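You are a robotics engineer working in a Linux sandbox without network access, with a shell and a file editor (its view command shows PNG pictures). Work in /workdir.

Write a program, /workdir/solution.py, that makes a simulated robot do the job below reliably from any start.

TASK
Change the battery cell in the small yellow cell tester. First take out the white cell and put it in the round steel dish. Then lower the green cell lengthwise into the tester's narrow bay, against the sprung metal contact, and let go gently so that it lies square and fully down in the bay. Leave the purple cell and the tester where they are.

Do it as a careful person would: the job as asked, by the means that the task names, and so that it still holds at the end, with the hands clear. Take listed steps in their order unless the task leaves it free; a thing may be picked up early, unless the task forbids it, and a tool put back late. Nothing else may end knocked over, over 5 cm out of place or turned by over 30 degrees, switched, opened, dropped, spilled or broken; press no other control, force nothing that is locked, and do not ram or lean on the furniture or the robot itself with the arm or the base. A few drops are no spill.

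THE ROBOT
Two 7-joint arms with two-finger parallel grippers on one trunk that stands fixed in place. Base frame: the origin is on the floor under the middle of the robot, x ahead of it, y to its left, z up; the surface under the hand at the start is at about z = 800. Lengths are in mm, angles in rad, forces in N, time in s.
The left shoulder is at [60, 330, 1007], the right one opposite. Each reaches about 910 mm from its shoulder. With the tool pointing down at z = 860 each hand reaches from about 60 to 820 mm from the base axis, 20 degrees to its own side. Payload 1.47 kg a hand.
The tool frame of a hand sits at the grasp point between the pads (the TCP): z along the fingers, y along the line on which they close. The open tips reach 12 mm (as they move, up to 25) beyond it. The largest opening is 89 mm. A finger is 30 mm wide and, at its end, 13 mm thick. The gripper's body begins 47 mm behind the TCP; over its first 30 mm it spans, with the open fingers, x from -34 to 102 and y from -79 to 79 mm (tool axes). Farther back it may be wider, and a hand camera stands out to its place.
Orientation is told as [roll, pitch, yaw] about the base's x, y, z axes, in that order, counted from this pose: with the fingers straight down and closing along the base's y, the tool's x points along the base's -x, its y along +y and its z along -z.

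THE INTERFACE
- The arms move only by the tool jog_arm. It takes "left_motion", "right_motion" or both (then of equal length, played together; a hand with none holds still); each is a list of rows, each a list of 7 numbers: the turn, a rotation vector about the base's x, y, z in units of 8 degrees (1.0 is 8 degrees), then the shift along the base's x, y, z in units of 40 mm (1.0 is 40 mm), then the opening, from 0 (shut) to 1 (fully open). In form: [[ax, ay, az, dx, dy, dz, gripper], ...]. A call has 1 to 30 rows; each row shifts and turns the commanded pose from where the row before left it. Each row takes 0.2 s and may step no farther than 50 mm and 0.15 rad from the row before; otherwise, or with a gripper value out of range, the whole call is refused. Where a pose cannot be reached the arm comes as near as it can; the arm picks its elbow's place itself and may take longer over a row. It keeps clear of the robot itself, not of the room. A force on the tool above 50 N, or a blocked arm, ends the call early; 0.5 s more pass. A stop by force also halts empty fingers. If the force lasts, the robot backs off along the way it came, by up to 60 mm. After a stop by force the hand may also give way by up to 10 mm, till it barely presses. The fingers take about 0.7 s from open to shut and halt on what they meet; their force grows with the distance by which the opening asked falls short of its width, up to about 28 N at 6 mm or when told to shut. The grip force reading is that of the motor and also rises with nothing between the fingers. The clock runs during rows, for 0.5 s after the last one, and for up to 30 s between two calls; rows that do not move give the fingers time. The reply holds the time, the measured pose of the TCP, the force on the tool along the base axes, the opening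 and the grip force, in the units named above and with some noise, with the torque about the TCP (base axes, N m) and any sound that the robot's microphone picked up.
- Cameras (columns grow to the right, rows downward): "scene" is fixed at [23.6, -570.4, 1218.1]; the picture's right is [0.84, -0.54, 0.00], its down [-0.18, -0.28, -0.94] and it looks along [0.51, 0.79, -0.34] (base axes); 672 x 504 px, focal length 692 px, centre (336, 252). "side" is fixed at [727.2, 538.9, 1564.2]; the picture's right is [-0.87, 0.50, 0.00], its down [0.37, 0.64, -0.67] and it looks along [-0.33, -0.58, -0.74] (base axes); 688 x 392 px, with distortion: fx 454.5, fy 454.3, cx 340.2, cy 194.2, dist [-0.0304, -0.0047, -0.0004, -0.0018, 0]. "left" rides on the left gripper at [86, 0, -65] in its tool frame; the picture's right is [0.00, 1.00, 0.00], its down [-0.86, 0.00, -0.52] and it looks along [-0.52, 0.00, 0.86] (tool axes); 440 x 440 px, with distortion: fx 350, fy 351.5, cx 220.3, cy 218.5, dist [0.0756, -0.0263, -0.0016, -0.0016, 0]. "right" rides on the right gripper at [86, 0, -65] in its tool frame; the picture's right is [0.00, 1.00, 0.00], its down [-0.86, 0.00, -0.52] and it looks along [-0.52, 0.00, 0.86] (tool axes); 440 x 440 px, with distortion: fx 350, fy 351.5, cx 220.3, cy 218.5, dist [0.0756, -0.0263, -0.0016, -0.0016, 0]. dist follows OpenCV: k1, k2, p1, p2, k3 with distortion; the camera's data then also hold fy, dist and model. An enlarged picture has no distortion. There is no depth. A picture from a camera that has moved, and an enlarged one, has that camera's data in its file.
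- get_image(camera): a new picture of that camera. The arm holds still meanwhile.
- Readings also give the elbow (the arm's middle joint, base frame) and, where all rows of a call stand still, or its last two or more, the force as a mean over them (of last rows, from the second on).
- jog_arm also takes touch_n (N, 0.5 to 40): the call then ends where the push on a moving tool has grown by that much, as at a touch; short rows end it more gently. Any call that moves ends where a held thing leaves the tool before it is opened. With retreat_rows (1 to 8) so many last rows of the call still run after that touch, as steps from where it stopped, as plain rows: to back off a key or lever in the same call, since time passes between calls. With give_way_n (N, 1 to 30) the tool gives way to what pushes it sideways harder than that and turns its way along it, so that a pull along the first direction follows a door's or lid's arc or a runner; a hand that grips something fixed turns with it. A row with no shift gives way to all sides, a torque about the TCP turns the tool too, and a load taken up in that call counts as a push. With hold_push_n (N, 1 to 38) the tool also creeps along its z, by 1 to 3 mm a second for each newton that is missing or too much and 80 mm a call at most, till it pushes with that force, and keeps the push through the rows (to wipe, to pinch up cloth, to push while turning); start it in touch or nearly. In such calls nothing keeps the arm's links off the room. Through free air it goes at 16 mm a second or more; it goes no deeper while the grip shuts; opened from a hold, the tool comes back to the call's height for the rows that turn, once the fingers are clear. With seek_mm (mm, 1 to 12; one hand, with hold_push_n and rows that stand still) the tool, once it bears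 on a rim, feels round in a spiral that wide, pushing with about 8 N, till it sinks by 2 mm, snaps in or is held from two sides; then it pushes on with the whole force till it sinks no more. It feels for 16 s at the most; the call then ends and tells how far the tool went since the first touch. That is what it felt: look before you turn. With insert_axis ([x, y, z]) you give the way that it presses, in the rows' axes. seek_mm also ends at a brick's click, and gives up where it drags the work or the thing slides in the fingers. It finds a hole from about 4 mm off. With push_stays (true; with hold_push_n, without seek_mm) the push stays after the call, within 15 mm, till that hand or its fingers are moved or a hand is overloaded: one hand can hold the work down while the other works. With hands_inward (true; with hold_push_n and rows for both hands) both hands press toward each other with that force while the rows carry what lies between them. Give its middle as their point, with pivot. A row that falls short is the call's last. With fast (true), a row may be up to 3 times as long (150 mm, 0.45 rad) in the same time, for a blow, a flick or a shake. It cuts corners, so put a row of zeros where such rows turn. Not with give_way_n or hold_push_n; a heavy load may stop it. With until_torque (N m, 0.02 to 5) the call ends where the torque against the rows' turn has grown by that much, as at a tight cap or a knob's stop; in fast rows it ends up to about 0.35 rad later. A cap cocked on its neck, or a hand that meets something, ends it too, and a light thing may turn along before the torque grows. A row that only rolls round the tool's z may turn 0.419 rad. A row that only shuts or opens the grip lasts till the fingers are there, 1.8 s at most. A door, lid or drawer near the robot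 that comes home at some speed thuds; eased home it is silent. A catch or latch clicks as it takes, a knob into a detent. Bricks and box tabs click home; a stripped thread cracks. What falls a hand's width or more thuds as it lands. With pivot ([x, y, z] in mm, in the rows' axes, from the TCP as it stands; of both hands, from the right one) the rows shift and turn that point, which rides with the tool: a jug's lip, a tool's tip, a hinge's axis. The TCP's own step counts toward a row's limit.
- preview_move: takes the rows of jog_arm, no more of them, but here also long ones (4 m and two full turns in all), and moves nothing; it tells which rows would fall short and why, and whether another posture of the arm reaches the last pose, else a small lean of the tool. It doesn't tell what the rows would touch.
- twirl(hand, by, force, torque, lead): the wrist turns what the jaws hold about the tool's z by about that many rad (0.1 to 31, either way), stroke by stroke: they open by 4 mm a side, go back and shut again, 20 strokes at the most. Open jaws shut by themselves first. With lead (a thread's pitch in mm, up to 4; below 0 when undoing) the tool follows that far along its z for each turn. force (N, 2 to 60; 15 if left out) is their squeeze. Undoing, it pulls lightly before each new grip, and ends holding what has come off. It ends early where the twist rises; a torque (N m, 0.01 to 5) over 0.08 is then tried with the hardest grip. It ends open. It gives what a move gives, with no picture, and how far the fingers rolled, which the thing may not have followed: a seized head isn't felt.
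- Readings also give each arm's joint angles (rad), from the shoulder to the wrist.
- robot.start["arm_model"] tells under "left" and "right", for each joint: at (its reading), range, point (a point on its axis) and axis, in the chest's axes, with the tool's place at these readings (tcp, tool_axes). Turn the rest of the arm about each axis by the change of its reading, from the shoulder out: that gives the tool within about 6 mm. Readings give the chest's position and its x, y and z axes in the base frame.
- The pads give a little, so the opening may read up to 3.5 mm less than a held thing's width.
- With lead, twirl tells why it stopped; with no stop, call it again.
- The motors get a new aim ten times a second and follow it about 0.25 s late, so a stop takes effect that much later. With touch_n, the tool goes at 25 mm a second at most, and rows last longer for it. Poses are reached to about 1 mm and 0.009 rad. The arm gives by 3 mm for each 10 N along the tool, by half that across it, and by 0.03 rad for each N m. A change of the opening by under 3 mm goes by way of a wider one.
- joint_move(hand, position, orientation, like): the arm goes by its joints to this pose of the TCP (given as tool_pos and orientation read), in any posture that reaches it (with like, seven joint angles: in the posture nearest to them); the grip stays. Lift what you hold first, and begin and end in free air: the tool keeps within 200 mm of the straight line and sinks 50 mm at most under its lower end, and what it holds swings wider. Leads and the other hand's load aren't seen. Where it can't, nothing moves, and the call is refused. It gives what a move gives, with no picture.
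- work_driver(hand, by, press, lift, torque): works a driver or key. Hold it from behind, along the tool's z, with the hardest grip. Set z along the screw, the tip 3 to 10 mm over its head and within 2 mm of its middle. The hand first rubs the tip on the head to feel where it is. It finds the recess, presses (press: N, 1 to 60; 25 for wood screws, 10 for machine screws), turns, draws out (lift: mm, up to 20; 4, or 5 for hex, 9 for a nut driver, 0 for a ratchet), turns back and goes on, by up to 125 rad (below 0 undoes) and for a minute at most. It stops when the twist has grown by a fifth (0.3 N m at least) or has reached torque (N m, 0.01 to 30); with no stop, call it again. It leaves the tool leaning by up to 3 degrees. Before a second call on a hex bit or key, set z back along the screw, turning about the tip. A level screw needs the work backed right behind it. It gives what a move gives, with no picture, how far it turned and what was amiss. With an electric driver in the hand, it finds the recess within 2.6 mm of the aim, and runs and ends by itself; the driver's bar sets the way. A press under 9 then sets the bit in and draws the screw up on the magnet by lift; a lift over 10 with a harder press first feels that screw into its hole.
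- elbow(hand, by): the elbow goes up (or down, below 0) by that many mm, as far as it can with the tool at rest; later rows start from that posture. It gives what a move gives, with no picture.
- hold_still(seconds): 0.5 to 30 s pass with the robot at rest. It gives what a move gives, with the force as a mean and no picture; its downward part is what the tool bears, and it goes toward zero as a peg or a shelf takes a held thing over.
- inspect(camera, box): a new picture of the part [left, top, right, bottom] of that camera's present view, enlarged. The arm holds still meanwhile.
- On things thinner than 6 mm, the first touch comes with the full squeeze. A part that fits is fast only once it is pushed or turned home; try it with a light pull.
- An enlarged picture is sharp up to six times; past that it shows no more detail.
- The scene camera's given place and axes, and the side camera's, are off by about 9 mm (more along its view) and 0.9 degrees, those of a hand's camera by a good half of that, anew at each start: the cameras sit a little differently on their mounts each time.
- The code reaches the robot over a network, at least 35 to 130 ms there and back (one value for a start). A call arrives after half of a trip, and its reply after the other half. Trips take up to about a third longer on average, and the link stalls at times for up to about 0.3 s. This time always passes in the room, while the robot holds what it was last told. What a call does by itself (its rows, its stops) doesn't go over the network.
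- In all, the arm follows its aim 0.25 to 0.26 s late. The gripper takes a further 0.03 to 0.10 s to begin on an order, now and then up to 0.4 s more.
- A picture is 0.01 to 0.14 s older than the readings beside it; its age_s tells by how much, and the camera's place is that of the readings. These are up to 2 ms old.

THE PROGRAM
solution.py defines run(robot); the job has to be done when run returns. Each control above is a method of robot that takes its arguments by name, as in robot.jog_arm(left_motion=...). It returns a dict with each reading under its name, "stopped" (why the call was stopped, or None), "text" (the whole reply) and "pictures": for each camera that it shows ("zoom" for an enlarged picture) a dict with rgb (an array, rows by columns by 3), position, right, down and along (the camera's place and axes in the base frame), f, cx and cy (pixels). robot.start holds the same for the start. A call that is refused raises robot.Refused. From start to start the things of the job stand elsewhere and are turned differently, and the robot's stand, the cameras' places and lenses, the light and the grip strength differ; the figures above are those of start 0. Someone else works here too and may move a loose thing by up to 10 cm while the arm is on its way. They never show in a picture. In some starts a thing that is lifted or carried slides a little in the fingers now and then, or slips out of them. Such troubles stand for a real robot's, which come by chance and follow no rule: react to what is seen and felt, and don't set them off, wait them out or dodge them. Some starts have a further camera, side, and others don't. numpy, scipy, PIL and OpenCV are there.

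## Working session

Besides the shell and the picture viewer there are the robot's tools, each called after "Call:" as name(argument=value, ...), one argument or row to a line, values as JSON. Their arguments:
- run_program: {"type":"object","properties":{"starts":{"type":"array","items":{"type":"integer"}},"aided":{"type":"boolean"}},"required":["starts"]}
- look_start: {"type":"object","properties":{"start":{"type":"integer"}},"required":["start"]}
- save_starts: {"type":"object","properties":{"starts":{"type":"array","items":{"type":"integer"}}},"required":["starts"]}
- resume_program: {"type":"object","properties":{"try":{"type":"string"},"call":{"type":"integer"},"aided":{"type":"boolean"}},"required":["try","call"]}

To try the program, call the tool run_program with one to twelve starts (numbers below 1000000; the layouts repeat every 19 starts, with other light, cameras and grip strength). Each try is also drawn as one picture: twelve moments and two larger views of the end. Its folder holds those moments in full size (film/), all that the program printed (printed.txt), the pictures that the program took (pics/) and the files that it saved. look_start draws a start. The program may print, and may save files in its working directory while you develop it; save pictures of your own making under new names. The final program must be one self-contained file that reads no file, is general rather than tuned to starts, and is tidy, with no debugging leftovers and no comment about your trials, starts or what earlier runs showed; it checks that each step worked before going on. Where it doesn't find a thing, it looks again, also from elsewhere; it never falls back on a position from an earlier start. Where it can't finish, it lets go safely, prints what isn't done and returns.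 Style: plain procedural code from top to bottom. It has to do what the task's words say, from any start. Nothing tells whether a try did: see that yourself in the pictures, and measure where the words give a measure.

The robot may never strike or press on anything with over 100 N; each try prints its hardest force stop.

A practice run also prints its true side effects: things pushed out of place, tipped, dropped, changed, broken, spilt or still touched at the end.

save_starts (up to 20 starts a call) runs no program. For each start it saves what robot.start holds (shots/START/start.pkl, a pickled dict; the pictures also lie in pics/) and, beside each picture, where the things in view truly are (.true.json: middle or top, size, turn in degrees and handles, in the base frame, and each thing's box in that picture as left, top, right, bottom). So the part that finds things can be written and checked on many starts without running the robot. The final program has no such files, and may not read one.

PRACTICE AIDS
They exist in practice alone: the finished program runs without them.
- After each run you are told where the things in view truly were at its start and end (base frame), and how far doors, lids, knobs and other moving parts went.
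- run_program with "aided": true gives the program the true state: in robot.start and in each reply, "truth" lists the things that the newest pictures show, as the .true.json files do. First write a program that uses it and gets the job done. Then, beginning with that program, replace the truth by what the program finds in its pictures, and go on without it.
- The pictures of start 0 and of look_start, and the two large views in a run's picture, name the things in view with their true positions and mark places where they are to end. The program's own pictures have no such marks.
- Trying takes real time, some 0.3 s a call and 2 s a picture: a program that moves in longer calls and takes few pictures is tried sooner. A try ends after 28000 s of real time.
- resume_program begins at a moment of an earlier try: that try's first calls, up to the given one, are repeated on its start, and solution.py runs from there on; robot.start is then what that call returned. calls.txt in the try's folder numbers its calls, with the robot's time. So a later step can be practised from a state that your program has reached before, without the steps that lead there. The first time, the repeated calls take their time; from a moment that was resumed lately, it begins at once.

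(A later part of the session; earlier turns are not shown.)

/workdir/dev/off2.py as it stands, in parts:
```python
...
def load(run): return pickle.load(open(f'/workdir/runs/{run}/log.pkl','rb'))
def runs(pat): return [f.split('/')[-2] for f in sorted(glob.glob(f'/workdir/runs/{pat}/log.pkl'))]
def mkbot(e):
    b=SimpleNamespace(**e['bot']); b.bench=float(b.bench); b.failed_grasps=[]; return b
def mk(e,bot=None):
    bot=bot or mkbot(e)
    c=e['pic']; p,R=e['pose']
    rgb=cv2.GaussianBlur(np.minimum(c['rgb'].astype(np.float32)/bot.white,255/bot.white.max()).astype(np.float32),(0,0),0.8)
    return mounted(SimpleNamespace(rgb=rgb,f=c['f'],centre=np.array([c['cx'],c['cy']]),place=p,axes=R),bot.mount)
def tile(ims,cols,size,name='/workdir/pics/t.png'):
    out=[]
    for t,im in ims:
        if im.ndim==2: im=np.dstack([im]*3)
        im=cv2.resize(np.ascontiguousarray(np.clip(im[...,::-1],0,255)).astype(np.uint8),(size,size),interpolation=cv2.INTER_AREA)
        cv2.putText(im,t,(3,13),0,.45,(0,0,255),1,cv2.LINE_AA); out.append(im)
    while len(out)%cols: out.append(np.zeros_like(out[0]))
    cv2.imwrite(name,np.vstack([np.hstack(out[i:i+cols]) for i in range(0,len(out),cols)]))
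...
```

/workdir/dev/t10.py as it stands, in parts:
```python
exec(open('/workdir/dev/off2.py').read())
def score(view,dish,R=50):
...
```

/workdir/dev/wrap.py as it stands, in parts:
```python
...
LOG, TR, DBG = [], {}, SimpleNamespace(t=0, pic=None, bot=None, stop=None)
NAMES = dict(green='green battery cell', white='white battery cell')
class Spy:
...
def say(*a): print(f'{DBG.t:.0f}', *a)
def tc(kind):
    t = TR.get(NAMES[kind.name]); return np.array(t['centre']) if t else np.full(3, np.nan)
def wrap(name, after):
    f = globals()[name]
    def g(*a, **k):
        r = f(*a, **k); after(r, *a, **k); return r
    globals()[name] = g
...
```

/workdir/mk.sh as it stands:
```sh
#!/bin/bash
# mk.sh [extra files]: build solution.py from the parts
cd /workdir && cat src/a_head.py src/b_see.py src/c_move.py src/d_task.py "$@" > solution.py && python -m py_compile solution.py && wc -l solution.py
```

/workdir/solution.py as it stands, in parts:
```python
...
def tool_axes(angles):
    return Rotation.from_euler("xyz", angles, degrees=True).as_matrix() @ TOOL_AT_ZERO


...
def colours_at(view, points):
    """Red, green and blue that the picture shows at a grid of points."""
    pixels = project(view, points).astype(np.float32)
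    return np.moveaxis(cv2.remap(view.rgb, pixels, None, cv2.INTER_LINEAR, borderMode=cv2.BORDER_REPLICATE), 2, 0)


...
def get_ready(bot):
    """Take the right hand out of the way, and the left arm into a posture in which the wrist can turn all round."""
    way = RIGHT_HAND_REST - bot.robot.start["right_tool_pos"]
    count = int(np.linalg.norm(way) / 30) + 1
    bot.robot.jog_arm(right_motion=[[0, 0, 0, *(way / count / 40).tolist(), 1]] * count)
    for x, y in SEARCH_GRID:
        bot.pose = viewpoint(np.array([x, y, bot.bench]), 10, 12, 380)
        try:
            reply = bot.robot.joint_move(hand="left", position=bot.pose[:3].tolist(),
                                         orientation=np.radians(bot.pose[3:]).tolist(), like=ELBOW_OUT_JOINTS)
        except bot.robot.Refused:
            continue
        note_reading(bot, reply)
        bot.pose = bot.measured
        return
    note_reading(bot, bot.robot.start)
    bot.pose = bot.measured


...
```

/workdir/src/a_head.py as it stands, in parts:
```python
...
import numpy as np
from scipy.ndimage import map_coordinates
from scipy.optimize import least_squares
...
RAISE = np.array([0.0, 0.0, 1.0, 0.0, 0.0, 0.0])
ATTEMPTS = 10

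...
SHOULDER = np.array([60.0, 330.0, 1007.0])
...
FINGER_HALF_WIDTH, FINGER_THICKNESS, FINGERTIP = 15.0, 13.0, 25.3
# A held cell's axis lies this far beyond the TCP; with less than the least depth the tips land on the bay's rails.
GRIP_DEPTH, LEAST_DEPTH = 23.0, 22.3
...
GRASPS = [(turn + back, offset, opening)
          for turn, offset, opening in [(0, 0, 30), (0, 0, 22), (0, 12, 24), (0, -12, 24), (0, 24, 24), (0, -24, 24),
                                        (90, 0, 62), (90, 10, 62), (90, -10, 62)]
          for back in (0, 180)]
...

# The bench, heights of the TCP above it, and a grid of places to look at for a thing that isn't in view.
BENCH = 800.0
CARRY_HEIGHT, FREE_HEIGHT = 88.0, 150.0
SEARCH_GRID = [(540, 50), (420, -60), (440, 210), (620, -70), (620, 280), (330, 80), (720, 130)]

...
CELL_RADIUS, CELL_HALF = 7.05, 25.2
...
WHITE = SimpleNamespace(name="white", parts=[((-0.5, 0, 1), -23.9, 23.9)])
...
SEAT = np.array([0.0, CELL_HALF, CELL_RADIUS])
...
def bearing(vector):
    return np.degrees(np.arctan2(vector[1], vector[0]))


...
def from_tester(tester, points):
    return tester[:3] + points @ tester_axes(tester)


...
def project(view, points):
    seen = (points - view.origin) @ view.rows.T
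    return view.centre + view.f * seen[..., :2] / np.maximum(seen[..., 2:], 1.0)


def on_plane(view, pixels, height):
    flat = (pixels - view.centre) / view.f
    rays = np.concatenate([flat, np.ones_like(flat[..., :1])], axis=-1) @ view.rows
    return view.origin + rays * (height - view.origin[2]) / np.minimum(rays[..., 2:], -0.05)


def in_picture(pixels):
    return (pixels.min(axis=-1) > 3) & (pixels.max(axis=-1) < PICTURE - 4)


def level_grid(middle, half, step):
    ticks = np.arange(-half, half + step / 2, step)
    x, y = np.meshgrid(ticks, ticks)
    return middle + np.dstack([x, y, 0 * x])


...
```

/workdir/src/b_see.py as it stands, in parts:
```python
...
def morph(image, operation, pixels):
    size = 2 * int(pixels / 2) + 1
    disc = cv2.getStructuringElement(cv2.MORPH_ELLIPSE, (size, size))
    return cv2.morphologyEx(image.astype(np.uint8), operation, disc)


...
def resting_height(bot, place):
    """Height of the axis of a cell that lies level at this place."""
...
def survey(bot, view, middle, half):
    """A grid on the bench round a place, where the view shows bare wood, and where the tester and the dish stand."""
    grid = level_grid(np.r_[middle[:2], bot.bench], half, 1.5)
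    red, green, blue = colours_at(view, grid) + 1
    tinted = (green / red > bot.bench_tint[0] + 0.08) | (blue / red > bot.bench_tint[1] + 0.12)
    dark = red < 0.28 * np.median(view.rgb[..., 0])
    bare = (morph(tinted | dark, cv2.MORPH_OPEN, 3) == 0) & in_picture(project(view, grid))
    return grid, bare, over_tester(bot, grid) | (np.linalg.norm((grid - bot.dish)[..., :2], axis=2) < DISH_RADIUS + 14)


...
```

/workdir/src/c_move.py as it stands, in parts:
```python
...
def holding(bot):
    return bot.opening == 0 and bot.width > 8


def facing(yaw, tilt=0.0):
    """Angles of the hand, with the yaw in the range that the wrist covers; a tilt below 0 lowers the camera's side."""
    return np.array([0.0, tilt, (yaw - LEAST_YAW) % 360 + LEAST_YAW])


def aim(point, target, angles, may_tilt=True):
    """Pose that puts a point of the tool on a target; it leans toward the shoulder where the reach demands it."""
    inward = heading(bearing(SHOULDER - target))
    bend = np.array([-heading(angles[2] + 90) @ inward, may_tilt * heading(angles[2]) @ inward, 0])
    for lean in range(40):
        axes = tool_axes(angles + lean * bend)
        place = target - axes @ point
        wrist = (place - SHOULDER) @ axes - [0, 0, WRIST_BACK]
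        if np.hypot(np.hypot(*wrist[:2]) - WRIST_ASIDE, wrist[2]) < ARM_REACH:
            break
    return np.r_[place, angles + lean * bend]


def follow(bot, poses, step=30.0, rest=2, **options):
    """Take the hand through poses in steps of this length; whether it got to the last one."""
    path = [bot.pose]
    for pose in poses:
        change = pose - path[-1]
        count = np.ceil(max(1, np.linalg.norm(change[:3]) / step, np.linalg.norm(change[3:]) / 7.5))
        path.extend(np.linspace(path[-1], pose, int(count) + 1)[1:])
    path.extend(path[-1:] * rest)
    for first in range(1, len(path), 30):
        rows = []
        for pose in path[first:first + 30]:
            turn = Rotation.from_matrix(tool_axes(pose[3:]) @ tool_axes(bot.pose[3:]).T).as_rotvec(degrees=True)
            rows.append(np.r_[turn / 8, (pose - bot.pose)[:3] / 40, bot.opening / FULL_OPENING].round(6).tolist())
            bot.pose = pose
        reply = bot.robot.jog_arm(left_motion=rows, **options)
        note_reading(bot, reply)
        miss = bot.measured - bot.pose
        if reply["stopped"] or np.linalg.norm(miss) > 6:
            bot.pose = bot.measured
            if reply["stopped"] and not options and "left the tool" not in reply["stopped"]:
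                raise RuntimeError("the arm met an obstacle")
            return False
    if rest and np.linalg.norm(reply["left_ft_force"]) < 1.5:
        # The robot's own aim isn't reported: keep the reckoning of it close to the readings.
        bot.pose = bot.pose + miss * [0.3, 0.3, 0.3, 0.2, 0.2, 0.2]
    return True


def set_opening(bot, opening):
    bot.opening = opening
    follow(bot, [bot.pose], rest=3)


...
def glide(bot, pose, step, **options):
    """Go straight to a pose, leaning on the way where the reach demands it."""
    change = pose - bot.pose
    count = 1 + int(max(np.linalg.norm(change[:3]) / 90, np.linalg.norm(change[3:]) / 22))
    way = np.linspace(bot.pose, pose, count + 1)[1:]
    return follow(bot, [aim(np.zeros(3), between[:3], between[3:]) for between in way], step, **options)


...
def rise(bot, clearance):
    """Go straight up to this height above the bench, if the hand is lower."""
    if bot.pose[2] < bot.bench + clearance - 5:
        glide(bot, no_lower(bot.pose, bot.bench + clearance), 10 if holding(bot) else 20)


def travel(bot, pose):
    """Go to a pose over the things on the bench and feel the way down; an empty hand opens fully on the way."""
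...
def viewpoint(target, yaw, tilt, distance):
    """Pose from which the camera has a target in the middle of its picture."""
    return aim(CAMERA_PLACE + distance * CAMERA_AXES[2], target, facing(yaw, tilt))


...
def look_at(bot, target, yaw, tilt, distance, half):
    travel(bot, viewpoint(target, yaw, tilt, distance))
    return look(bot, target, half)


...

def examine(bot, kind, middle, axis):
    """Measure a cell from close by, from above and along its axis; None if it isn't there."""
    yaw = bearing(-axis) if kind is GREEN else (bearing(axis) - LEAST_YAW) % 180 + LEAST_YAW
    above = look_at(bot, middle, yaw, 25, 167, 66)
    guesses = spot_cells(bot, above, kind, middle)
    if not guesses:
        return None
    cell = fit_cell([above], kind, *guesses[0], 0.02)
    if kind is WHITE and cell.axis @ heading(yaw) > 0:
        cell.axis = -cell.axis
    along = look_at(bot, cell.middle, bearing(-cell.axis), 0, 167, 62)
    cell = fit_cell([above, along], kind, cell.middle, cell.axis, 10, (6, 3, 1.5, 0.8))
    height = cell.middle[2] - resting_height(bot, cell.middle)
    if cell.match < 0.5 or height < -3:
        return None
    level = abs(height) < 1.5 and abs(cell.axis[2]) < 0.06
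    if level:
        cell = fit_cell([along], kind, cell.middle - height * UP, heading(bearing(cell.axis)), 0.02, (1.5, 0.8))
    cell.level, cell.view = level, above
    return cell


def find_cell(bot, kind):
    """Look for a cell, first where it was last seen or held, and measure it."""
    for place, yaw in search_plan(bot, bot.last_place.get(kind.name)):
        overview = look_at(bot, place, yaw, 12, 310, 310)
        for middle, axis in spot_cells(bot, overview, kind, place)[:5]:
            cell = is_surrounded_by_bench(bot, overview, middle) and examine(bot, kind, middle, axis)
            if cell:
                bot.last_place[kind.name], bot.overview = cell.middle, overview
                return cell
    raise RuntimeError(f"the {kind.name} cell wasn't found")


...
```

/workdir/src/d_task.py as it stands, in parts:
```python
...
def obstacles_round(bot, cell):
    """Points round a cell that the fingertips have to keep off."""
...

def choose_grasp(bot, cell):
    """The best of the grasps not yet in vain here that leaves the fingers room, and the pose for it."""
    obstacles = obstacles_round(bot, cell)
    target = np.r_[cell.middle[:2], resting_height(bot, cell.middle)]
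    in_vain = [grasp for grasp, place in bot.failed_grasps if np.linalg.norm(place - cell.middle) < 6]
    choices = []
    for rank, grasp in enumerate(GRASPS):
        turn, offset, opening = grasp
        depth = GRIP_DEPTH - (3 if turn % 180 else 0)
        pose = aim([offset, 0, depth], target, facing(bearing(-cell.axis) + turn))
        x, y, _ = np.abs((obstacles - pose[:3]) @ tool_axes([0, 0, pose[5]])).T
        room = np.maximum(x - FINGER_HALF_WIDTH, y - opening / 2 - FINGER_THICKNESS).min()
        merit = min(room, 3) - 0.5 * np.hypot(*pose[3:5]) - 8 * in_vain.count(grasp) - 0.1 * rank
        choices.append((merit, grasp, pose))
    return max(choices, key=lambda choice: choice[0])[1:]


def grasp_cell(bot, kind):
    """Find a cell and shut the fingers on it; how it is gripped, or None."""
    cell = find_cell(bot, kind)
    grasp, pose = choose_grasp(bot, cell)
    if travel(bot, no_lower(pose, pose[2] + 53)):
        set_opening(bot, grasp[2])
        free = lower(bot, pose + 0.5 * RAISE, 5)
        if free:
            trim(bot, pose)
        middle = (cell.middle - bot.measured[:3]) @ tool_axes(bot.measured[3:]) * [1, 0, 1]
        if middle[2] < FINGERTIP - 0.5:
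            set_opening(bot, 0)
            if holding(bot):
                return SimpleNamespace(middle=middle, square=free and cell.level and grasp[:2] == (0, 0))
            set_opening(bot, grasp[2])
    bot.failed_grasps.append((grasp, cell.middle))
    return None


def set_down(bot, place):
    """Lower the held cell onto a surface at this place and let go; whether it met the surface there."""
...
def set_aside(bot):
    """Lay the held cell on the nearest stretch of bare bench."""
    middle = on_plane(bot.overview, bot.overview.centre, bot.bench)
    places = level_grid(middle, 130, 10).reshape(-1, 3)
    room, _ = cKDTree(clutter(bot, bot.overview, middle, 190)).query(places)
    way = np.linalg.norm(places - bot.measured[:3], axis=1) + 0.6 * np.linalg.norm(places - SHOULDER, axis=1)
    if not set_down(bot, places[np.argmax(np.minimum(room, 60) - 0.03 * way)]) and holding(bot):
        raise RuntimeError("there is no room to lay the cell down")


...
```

```bash
cd /workdir && cp dev/clean_v1.py solution.py && cat > dev/t11.py <<'EOF'
exec(open('/workdir/dev/off2.py').read())
O=pickle.load(open('/workdir/runs/023_start0/shape.pkl','rb')); ims=[]
for k,(c,m,op) in enumerate(O):
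    v=SimpleNamespace(origin=np.array(c['position']),rows=np.array([c['right'],c['down'],c['along']]),f=c['f'],centre=np.array([c['cx'],c['cy']]),rgb=c['rgb'].astype(np.float32))
    A=tool_axes(m[3:]); h=A[:,0 if k==3 else 1]
    a,z=np.meshgrid(np.arange(-150,150,.8),np.arange(-250,50,.8))
    im=np.ascontiguousarray(np.moveaxis(colours_at(v,m[:3]+a[...,None]*h+z[...,None]*A[:,2]),0,2)); im=np.clip(255*(im/255)**.7,0,255).astype(np.uint8)
    for t in range(-150,150,50):
        x=int((t+150)/.8); cv2.line(im,(x,0),(x,374),(0,200,255),1); cv2.putText(im,str(t),(x+2,370),0,.35,(0,0,255))
    for t in range(-250,50,50):
        y=int((t+250)/.8); cv2.line(im,(0,y),(374,y),(0,200,255),1); cv2.putText(im,str(t),(2,y-2),0,.35,(0,0,255))
    ims.append((f'{"x" if k==3 else "y"} op{op}',im))
tile(ims,4,375)
EOF
python dev/t11.py
```

```text
(no output)
```

View /workdir/pics/t.png

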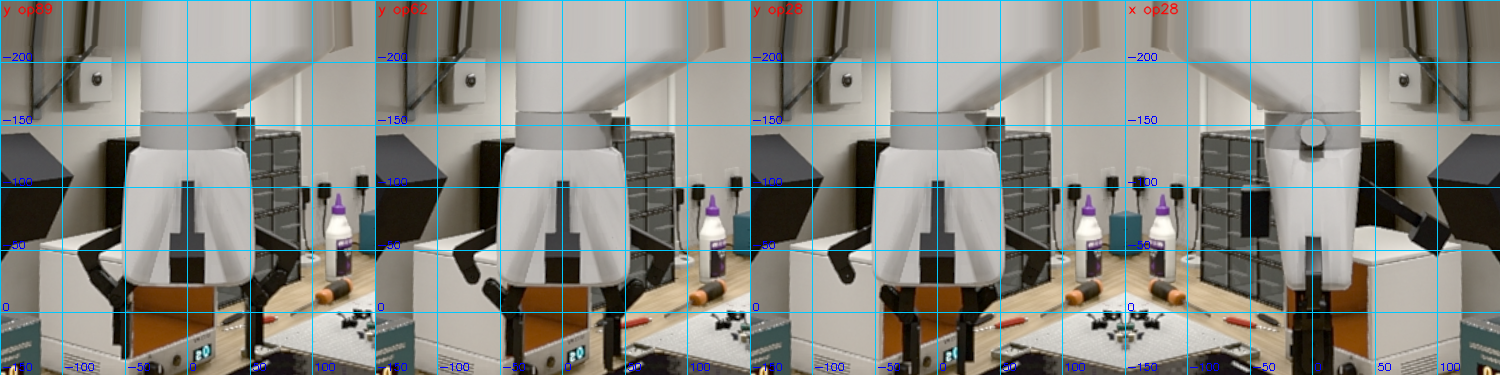

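```bash
cd /workdir && cp -r src dev/src_v1 && python - <<'EOF'
def sub(p,a,b):
    p='src/'+p+'.py'; s=open(p).read(); assert a in s,(p,a); open(p,'w').write(s.replace(a,b))
sub('a_head','from scipy.ndimage import','from scipy.interpolate import RegularGridInterpolator\nfrom scipy.ndimage import')
sub('a_head','ATTEMPTS = 10','ATTEMPTS = 15')
sub('a_head','''# A held cell's axis lies''','''# Points on the outline of the open fingers, their links, the hand's body and its camera, in the tool's axes.
HAND_OUTLINE = np.array([(x, side * y, z) for side in (-1, 1) for x, y, z in [
    (0, 57, 10), (0, 87, -50), (0, 87, -85), (37, 52, -45), (-37, 52, -45), (37, 52, -140), (-37, 52, -140),
    (-57, 15, -80), (70, 15, -80), (108, 15, -55)]])
# A held cell's axis lies''')
sub('a_head','''# The bench, heights of the TCP above it, and a grid of places to look at for a thing that isn't in view.
BENCH = 800.0
CARRY_HEIGHT, FREE_HEIGHT = 88.0, 150.0
''','''# The bench, the height allowed for large things on it, heights of the TCP, and a grid of places to search.
BENCH, TALL = 800.0, 180.0
CARRY_HEIGHT, FREE_HEIGHT = 88.0, 200.0
''')
sub('b_see','''    tinted = (green / red > bot.bench_tint[0] + 0.08) | (blue / red > bot.bench_tint[1] + 0.12)
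''','''    greener, bluer = green / red - bot.bench_tint[0], blue / red - bot.bench_tint[1]
    tinted = (greener > 0.08) | (greener < -0.15) | (bluer > 0.12)
''')
sub('b_see','''    grid = level_grid(np.r_[middle[:2], bot.bench], half, 1.5)
    red, green, blue = colours_at(view, grid) + 1
''','''    grid = level_grid(np.r_[middle[:2], bot.bench], half, SURVEY_STEP)
    red, green, blue = colours_at(view, grid) + 1
''')
sub('a_head','''SEARCH_GRID = [''','''SURVEY_STEP = 1.5
SEARCH_GRID = [''')
open('src/b_see.py','a').write('''

def map_tall_things(bot, view, middle):
    """A function of places on the bench: their distance from the large things in the view, below 0 inside them."""
    grid, bare, known = survey(bot, view, middle, 180)
    taken = ~(bare | known)
    large = morph(morph(taken, cv2.MORPH_CLOSE, 9), cv2.MORPH_OPEN, 48 / SURVEY_STEP)
    large = morph(large, cv2.MORPH_DILATE, 9) & (large | taken)
    outside, inside = (SURVEY_STEP * cv2.distanceTransform(mask, cv2.DIST_L2, 5) for mask in (1 - large, large))
    distance = np.minimum(outside, 200.0) - inside
    return RegularGridInterpolator((grid[0, :, 0], grid[:, 0, 1]), distance.T, bounds_error=False, fill_value=200)
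''')
sub('c_move','''def aim(point, target, angles, may_tilt=True):''','''def aim(point, target, angles, may_tilt=True, least_lean=0):''')
sub('c_move','''    for lean in range(40):''','''    for lean in range(least_lean, 40):''')
sub('c_move','''def follow(bot, poses,''','''def elbow_room(bot, pose):
    """How far the hand at this pose stays from the large things round the cell that was examined last."""
    points = pose[:3] + HAND_OUTLINE @ tool_axes(pose[3:]).T
    return np.maximum(bot.tall_things(points[:, :2]), points[:, 2] - bot.bench - TALL).min()


def follow(bot, poses,''')
sub('c_move','''def examine(bot, kind, middle, axis):
    """Measure a cell from close by, from above and along its axis; None if it isn't there."""
''','''def look_closely(bot, target, yaw, tilt, half):
    """A view from close by, or from above the large things where they leave the hand no room."""
    cramped = elbow_room(bot, viewpoint(target, yaw, tilt, 167)) < 12
    return look_at(bot, target, yaw, tilt, 310 if cramped else 167, half)


def examine(bot, kind, middle, axis):
    """Survey the bench round a cell, then measure it from above and along its axis; None if it isn't there."""
    bot.overview = look_at(bot, middle, 10, 12, 310, 310)
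    bot.tall_things = map_tall_things(bot, bot.overview, middle)
''')
sub('c_move','''above = look_at(bot, middle, yaw, 25, 167, 66)''','''above = look_closely(bot, middle, yaw, 25, 66)''')
sub('c_move','''along = look_at(bot, cell.middle, bearing(-cell.axis), 0, 167, 62)''','''along = look_closely(bot, cell.middle, bearing(-cell.axis), 0, 62)''')
sub('c_move','''                bot.last_place[kind.name], bot.overview = cell.middle, overview
''','''                bot.last_place[kind.name] = cell.middle
''')
s=open('src/d_task.py').read(); i=s.index('def choose_grasp'); j=s.index('def grasp_cell')
s=s[:i]+'''def finger_room(pose, depth, opening, obstacles, floor):
    """How far the fingertips stay from the obstacles, less by how much a lean takes them under the floor."""
    axes, half_span = tool_axes(pose[3:]), opening / 2 + FINGER_THICKNESS
    tips = pose[:3] + (depth + FINGERTIP - GRIP_DEPTH) * axes[:, 2]
    x, y, _ = np.abs((obstacles - tips) @ tool_axes([0, 0, pose[5]])).T
    lowest = tips[2] - np.abs(axes[2, :2]) @ [FINGER_HALF_WIDTH, half_span]
    return min(np.maximum(x - FINGER_HALF_WIDTH, y - half_span).min(), 3) - 1.5 * max(0, floor - lowest)


def choose_grasp(bot, cell):
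    """The best of the grasps not yet in vain here that leaves fingers and hand room, and the pose for it."""
    obstacles = obstacles_round(bot, cell)
    target = np.r_[cell.middle[:2], resting_height(bot, cell.middle)]
    in_vain = [grasp for grasp, place in bot.failed_grasps if np.linalg.norm(place - cell.middle) < 6]
    choices = []
    for rank, grasp in enumerate(GRASPS):
        turn, offset, opening = grasp
        depth = GRIP_DEPTH - (3 if turn % 180 else 0)
        for lean in (0, 8, 15, 22):
            pose = aim([offset, 0, depth], target, facing(bearing(-cell.axis) + turn), least_lean=lean)
            room = finger_room(pose, depth, opening, obstacles, target[2] - CELL_RADIUS)
            room += 0.6 * min(elbow_room(bot, pose), 12)
            choices.append((room - 0.2 * np.hypot(*pose[3:5]) - 8 * in_vain.count(grasp) - 0.1 * rank, grasp, pose))
    return max(choices, key=lambda choice: choice[0])[1:]


'''+s[j:]
open('src/d_task.py','w').write(s)
sub('d_task','''                return SimpleNamespace(middle=middle, square=free and cell.level and grasp[:2] == (0, 0))
''','''                plain = grasp[:2] == (0, 0) and np.hypot(*pose[3:5]) < 2
                return SimpleNamespace(middle=middle, square=free and cell.level and plain)
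''')
sub('d_task','''    way = np.linalg.norm(places - bot.measured[:3], axis=1) + 0.6 * np.linalg.norm(places - SHOULDER, axis=1)
    if not set_down(bot, places[np.argmax(np.minimum(room, 60) - 0.03 * way)]) and holding(bot):
''','''    room = np.minimum(np.minimum(room, 60), bot.tall_things(places[:, :2]) - 60)
    way = np.linalg.norm(places - bot.measured[:3], axis=1) + 0.6 * np.linalg.norm(places - SHOULDER, axis=1)
    if not set_down(bot, places[np.argmax(room - 0.03 * way)]) and holding(bot):
''')
EOF
sed -i 's/elbow_room/hand_room/g' src/*.py
cat > dev/t12.py <<'EOF'
exec(open('/workdir/dev/off2.py').read())
ims=[]
for r,i in [('019_start0',12),('019_start20',12),('018_start22',30),('018_start22',39),('018_start21',30),('015_start16',12),('018_start28',61),('016_start29',12)]:
    e=load(r)[i]; bot=mkbot(e); v=mk(e,bot); m=on_plane(v,v.centre,bot.bench); m=e['target']
    f=map_tall_things(bot,v,m); g=level_grid(np.r_[m[:2],bot.bench],179,1.); d=f(g[...,:2])
    im=np.moveaxis(colours_at(v,g),0,2).copy(); im[np.abs(d)<1.6]=(255,0,255); im[d<0]=im[d<0]*.7+(70,0,70)
    ims.append((f"{r[4:]} {e['tag']}",im[::-1]))
tile(ims,4,300)
EOF
python dev/t12.py
```

```text
(no output)
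```

View /workdir/pics/t.png

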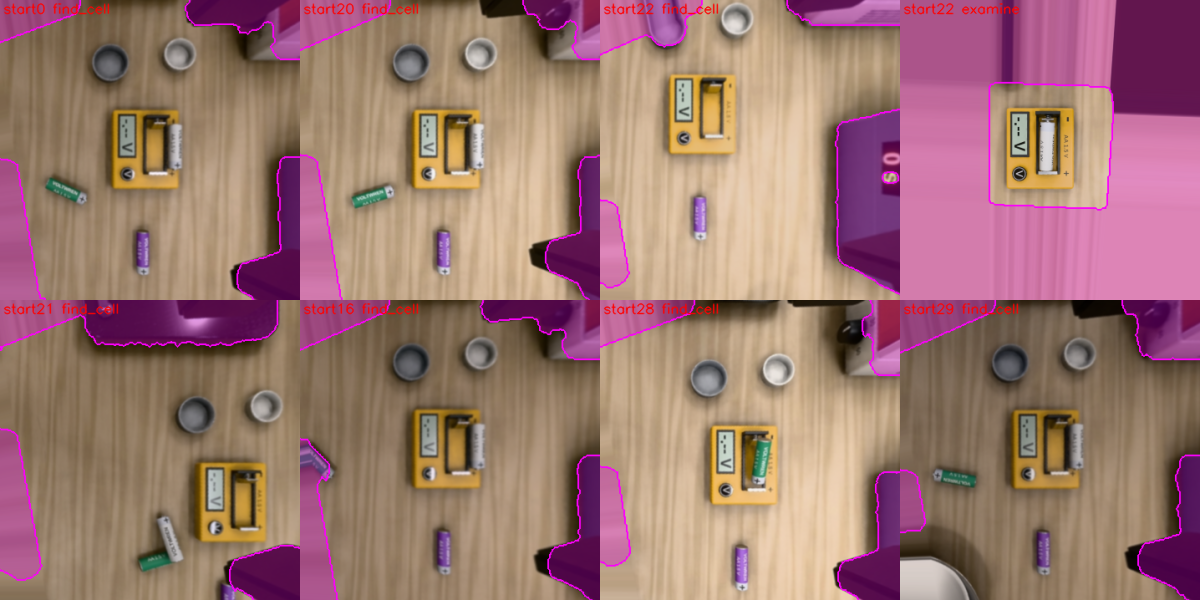

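```bash
cd /workdir && cat > dev/t13.py <<'EOF'
exec(open('/workdir/dev/off2.py').read())
B=[];W=[]
for r in runs('01[5-9]*')+runs('02[01]*'):
    for i,e in enumerate(load(r)):
        if e['tag']!='find_cell': continue
        bot=mkbot(e); v=mk(e,bot); t=e['truth'].get('cell tester')
        if not t: continue
        c=np.r_[t['centre'][:2],bot.bench]
        if np.linalg.norm((e['target']-c)[:2])>40 or abs(bearing(-v.axes[:,0])-10)>20: continue
        def st(g):
            red,green,blue=colours_at(v,g)+1
            return np.r_[np.percentile(blue/red-bot.bench_tint[1],[10,50,90,99]),np.percentile(green/red-bot.bench_tint[0],[10,50,90]),np.median(red)/np.median(v.rgb[...,0])]
        B.append(st(level_grid(c+[132,103,0],9,1.))); W.append([st(level_grid(c+o,14,1.)) for o in ([90,0,0],[135,-60,0],[150,50,0],[95,75,0],[-80,-60,0])])
print('box');print(np.percentile(B,[0,50,100],axis=0),len(B))
print('wood max');print(np.max(W,axis=0)); print('wood min'); print(np.min(W,axis=0))
EOF
python dev/t13.py
```

```text
box
[[-0.18 -0.1   0.06  0.14 -0.05 -0.03  0.03  0.68]
 [-0.11 -0.05  0.12  0.17 -0.03 -0.01  0.05  0.72]
 [-0.06 -0.03  0.15  0.2  -0.01 -0.    0.07  0.77]] 35
wood max
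[[ 0.01  0.04  0.05  0.06  0.01  0.01  0.02  1.29]
 [-0.01  0.    0.05  0.07 -0.01  0.01  0.02  1.28]
 [-0.02  0.01  0.02  0.03 -0.    0.    0.01  1.14]
 [-0.03 -0.01  0.01  0.02 -0.01 -0.    0.01  1.07]
 [-0.01  0.31  1.29  2.34  0.    0.34  1.91  1.18]]
wood min
[[-0.02  0.01  0.02  0.03 -0.    0.    0.01  1.16]
 [-0.04 -0.02  0.02  0.03 -0.02 -0.01  0.01  1.15]
 [-0.05 -0.02  0.    0.   -0.01 -0.    0.    1.06]
 [-0.07 -0.05 -0.02 -0.01 -0.02 -0.02 -0.01  0.99]
 [-0.07  0.01  0.03  0.03 -0.01  0.01  0.01  0.59]]
```

```bash
cd /workdir && python - <<'EOF'
def sub(p,a,b):
    p='src/'+p+'.py'; s=open(p).read(); assert a in s,(p,a); open(p,'w').write(s.replace(a,b))
sub('b_see','(bluer > 0.12)','(bluer > 0.09)')
sub('b_see','''    taken = ~(bare | known)
    large = morph(morph(taken, cv2.MORPH_CLOSE, 9), cv2.MORPH_OPEN, 48 / SURVEY_STEP)
    large = morph(large, cv2.MORPH_DILATE, 9) & (large | taken)
''','''    taken = morph(~(bare | known) & in_picture(project(view, grid)), cv2.MORPH_CLOSE, 28 / SURVEY_STEP)
    large = morph(morph(taken, cv2.MORPH_OPEN, 48 / SURVEY_STEP), cv2.MORPH_DILATE, 20 / SURVEY_STEP) & taken
''')
EOF
cat > dev/t12.py <<'EOF'
exec(open('/workdir/dev/off2.py').read())
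import json
ims=[]
def add(name,bot,v,m):
    f=map_tall_things(bot,v,m); g=level_grid(np.r_[m[:2],bot.bench],179,1.); d=f(g[...,:2])
    im=np.moveaxis(colours_at(v,g),0,2).copy(); im[np.abs(d)<1.6]=(255,0,255); im[d<0]=im[d<0]*.8+(40,0,40)
    ims.append((name,im[::-1]))
def raw(run,n,tester):
    p=f'/workdir/runs/{run}/pics/{n:03d}_zoom'; j=json.load(open(p+'.json')); rgb=cv2.GaussianBlur(cv2.imread(p+'.png')[...,::-1].astype(np.float32),(0,0),.8)
    v=SimpleNamespace(origin=np.array(j['position']),rows=np.array([j['right'],j['down'],j['along']]),f=j['f'],centre=np.array([j['cx'],j['cy']]),rgb=rgb)
    c=cv2.imread(f'/workdir/runs/{run}/pics/005_zoom.png')[...,::-1].reshape(-1,3)+1.
    return SimpleNamespace(bench=800.,tester=np.r_[tester,816,0],dish=np.zeros(3),bench_tint=np.median(c[:,1:]/c[:,:1],axis=0)),v
if __name__=='__main__':
  for r,i in [('019_start0',12),('019_start20',12),('018_start21',30),('015_start16',12),('018_start28',61)]:
    e=load(r)[i]; bot=mkbot(e); add(r[4:],bot,mk(e,bot),e['target'])
  add('114',*raw('022_start114',94,[669,144]),np.array([795,185,807.]))
  add('116',*raw('022_start116',101,[719,194]),np.array([863,195,807.]))
  add('116b',*raw('022_start116',144,[719,194]),np.array([560,50,807.]))
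  tile(ims,4,300)
EOF
python dev/t12.py
```

```text
(no output)
```

View /workdir/pics/t.png

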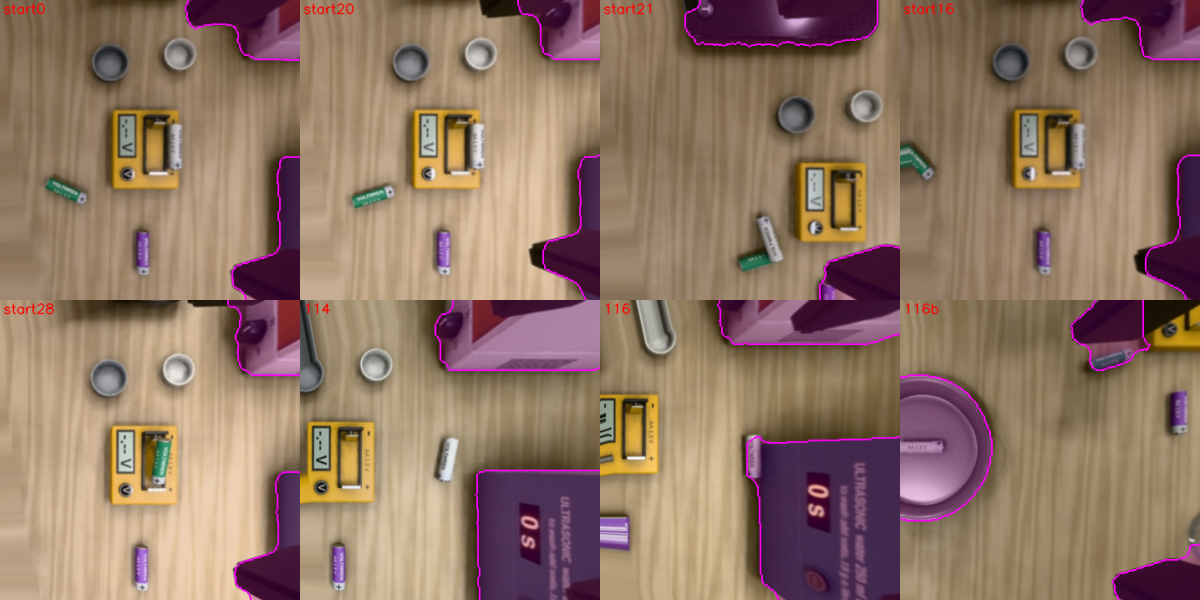

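```bash
cd /workdir && cat > dev/exp_back.py <<'EOF'

def tell(bot, kind):
    t = TR.get(NAMES[kind.name]); return f"{np.round(tc(kind) - [*TR['cell tester']['centre'][:2], 0]).tolist()} yaw {t['yaw']}" if t else ''
_gc = grasp_cell
def grasp_cell(bot, kind):
    r = _gc(bot, kind)
    if not hasattr(bot, 'rng'): bot.rng = np.random.default_rng(int(bot.robot.start['left_tool_pos'][0] * 10)); bot.n = 0
    if r is None or kind is not WHITE or bot.n >= 4: return r
    bot.n += 1; g = bot.rng
    rise(bot, CARRY_HEIGHT)
    if not holding(bot): return r
    p = from_tester(bot.tester, SEAT + ([-31, -28, 0] if bot.n == 1 else [g.uniform(26, 33), g.uniform(-15, 5), 0]))
    across = abs(bot.width - 14) > 5
    ang = facing(90 + g.uniform(-12, 12) - (90 if across else 0))
    travel(bot, aim(r.middle, np.r_[p[:2], bot.bench + CARRY_HEIGHT - 23], ang))
    if bot.n > 1: glide(bot, bot.pose - RAISE * g.uniform(0, 25), 10)
    set_opening(bot, bot.width + 16); bot.robot.hold_still(seconds=2); look_at(bot, p, 10, 12, 310, 400)
    say('DROP', bot.n, '->', tell(bot, WHITE), 'bath', TR.get('ultrasonic bath start key', {}).get('centre'))
    bot.last_place['white'] = p
    return None
def move_green_to_bay(bot): raise RuntimeError('test ends here')
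wrap('choose_grasp', lambda r, bot, cell: hand_room(bot, r[1]) > 12 or say('   hand room', round(hand_room(bot, r[1]))))
EOF
./mk.sh dev/wrap.py dev/exp_back.py && python dev/mock.py
```

```text
1032 solution.py
Not done: put the white cell in the dish; seat the green cell in the tester's bay (the tester wasn't found).
38 end 14
```

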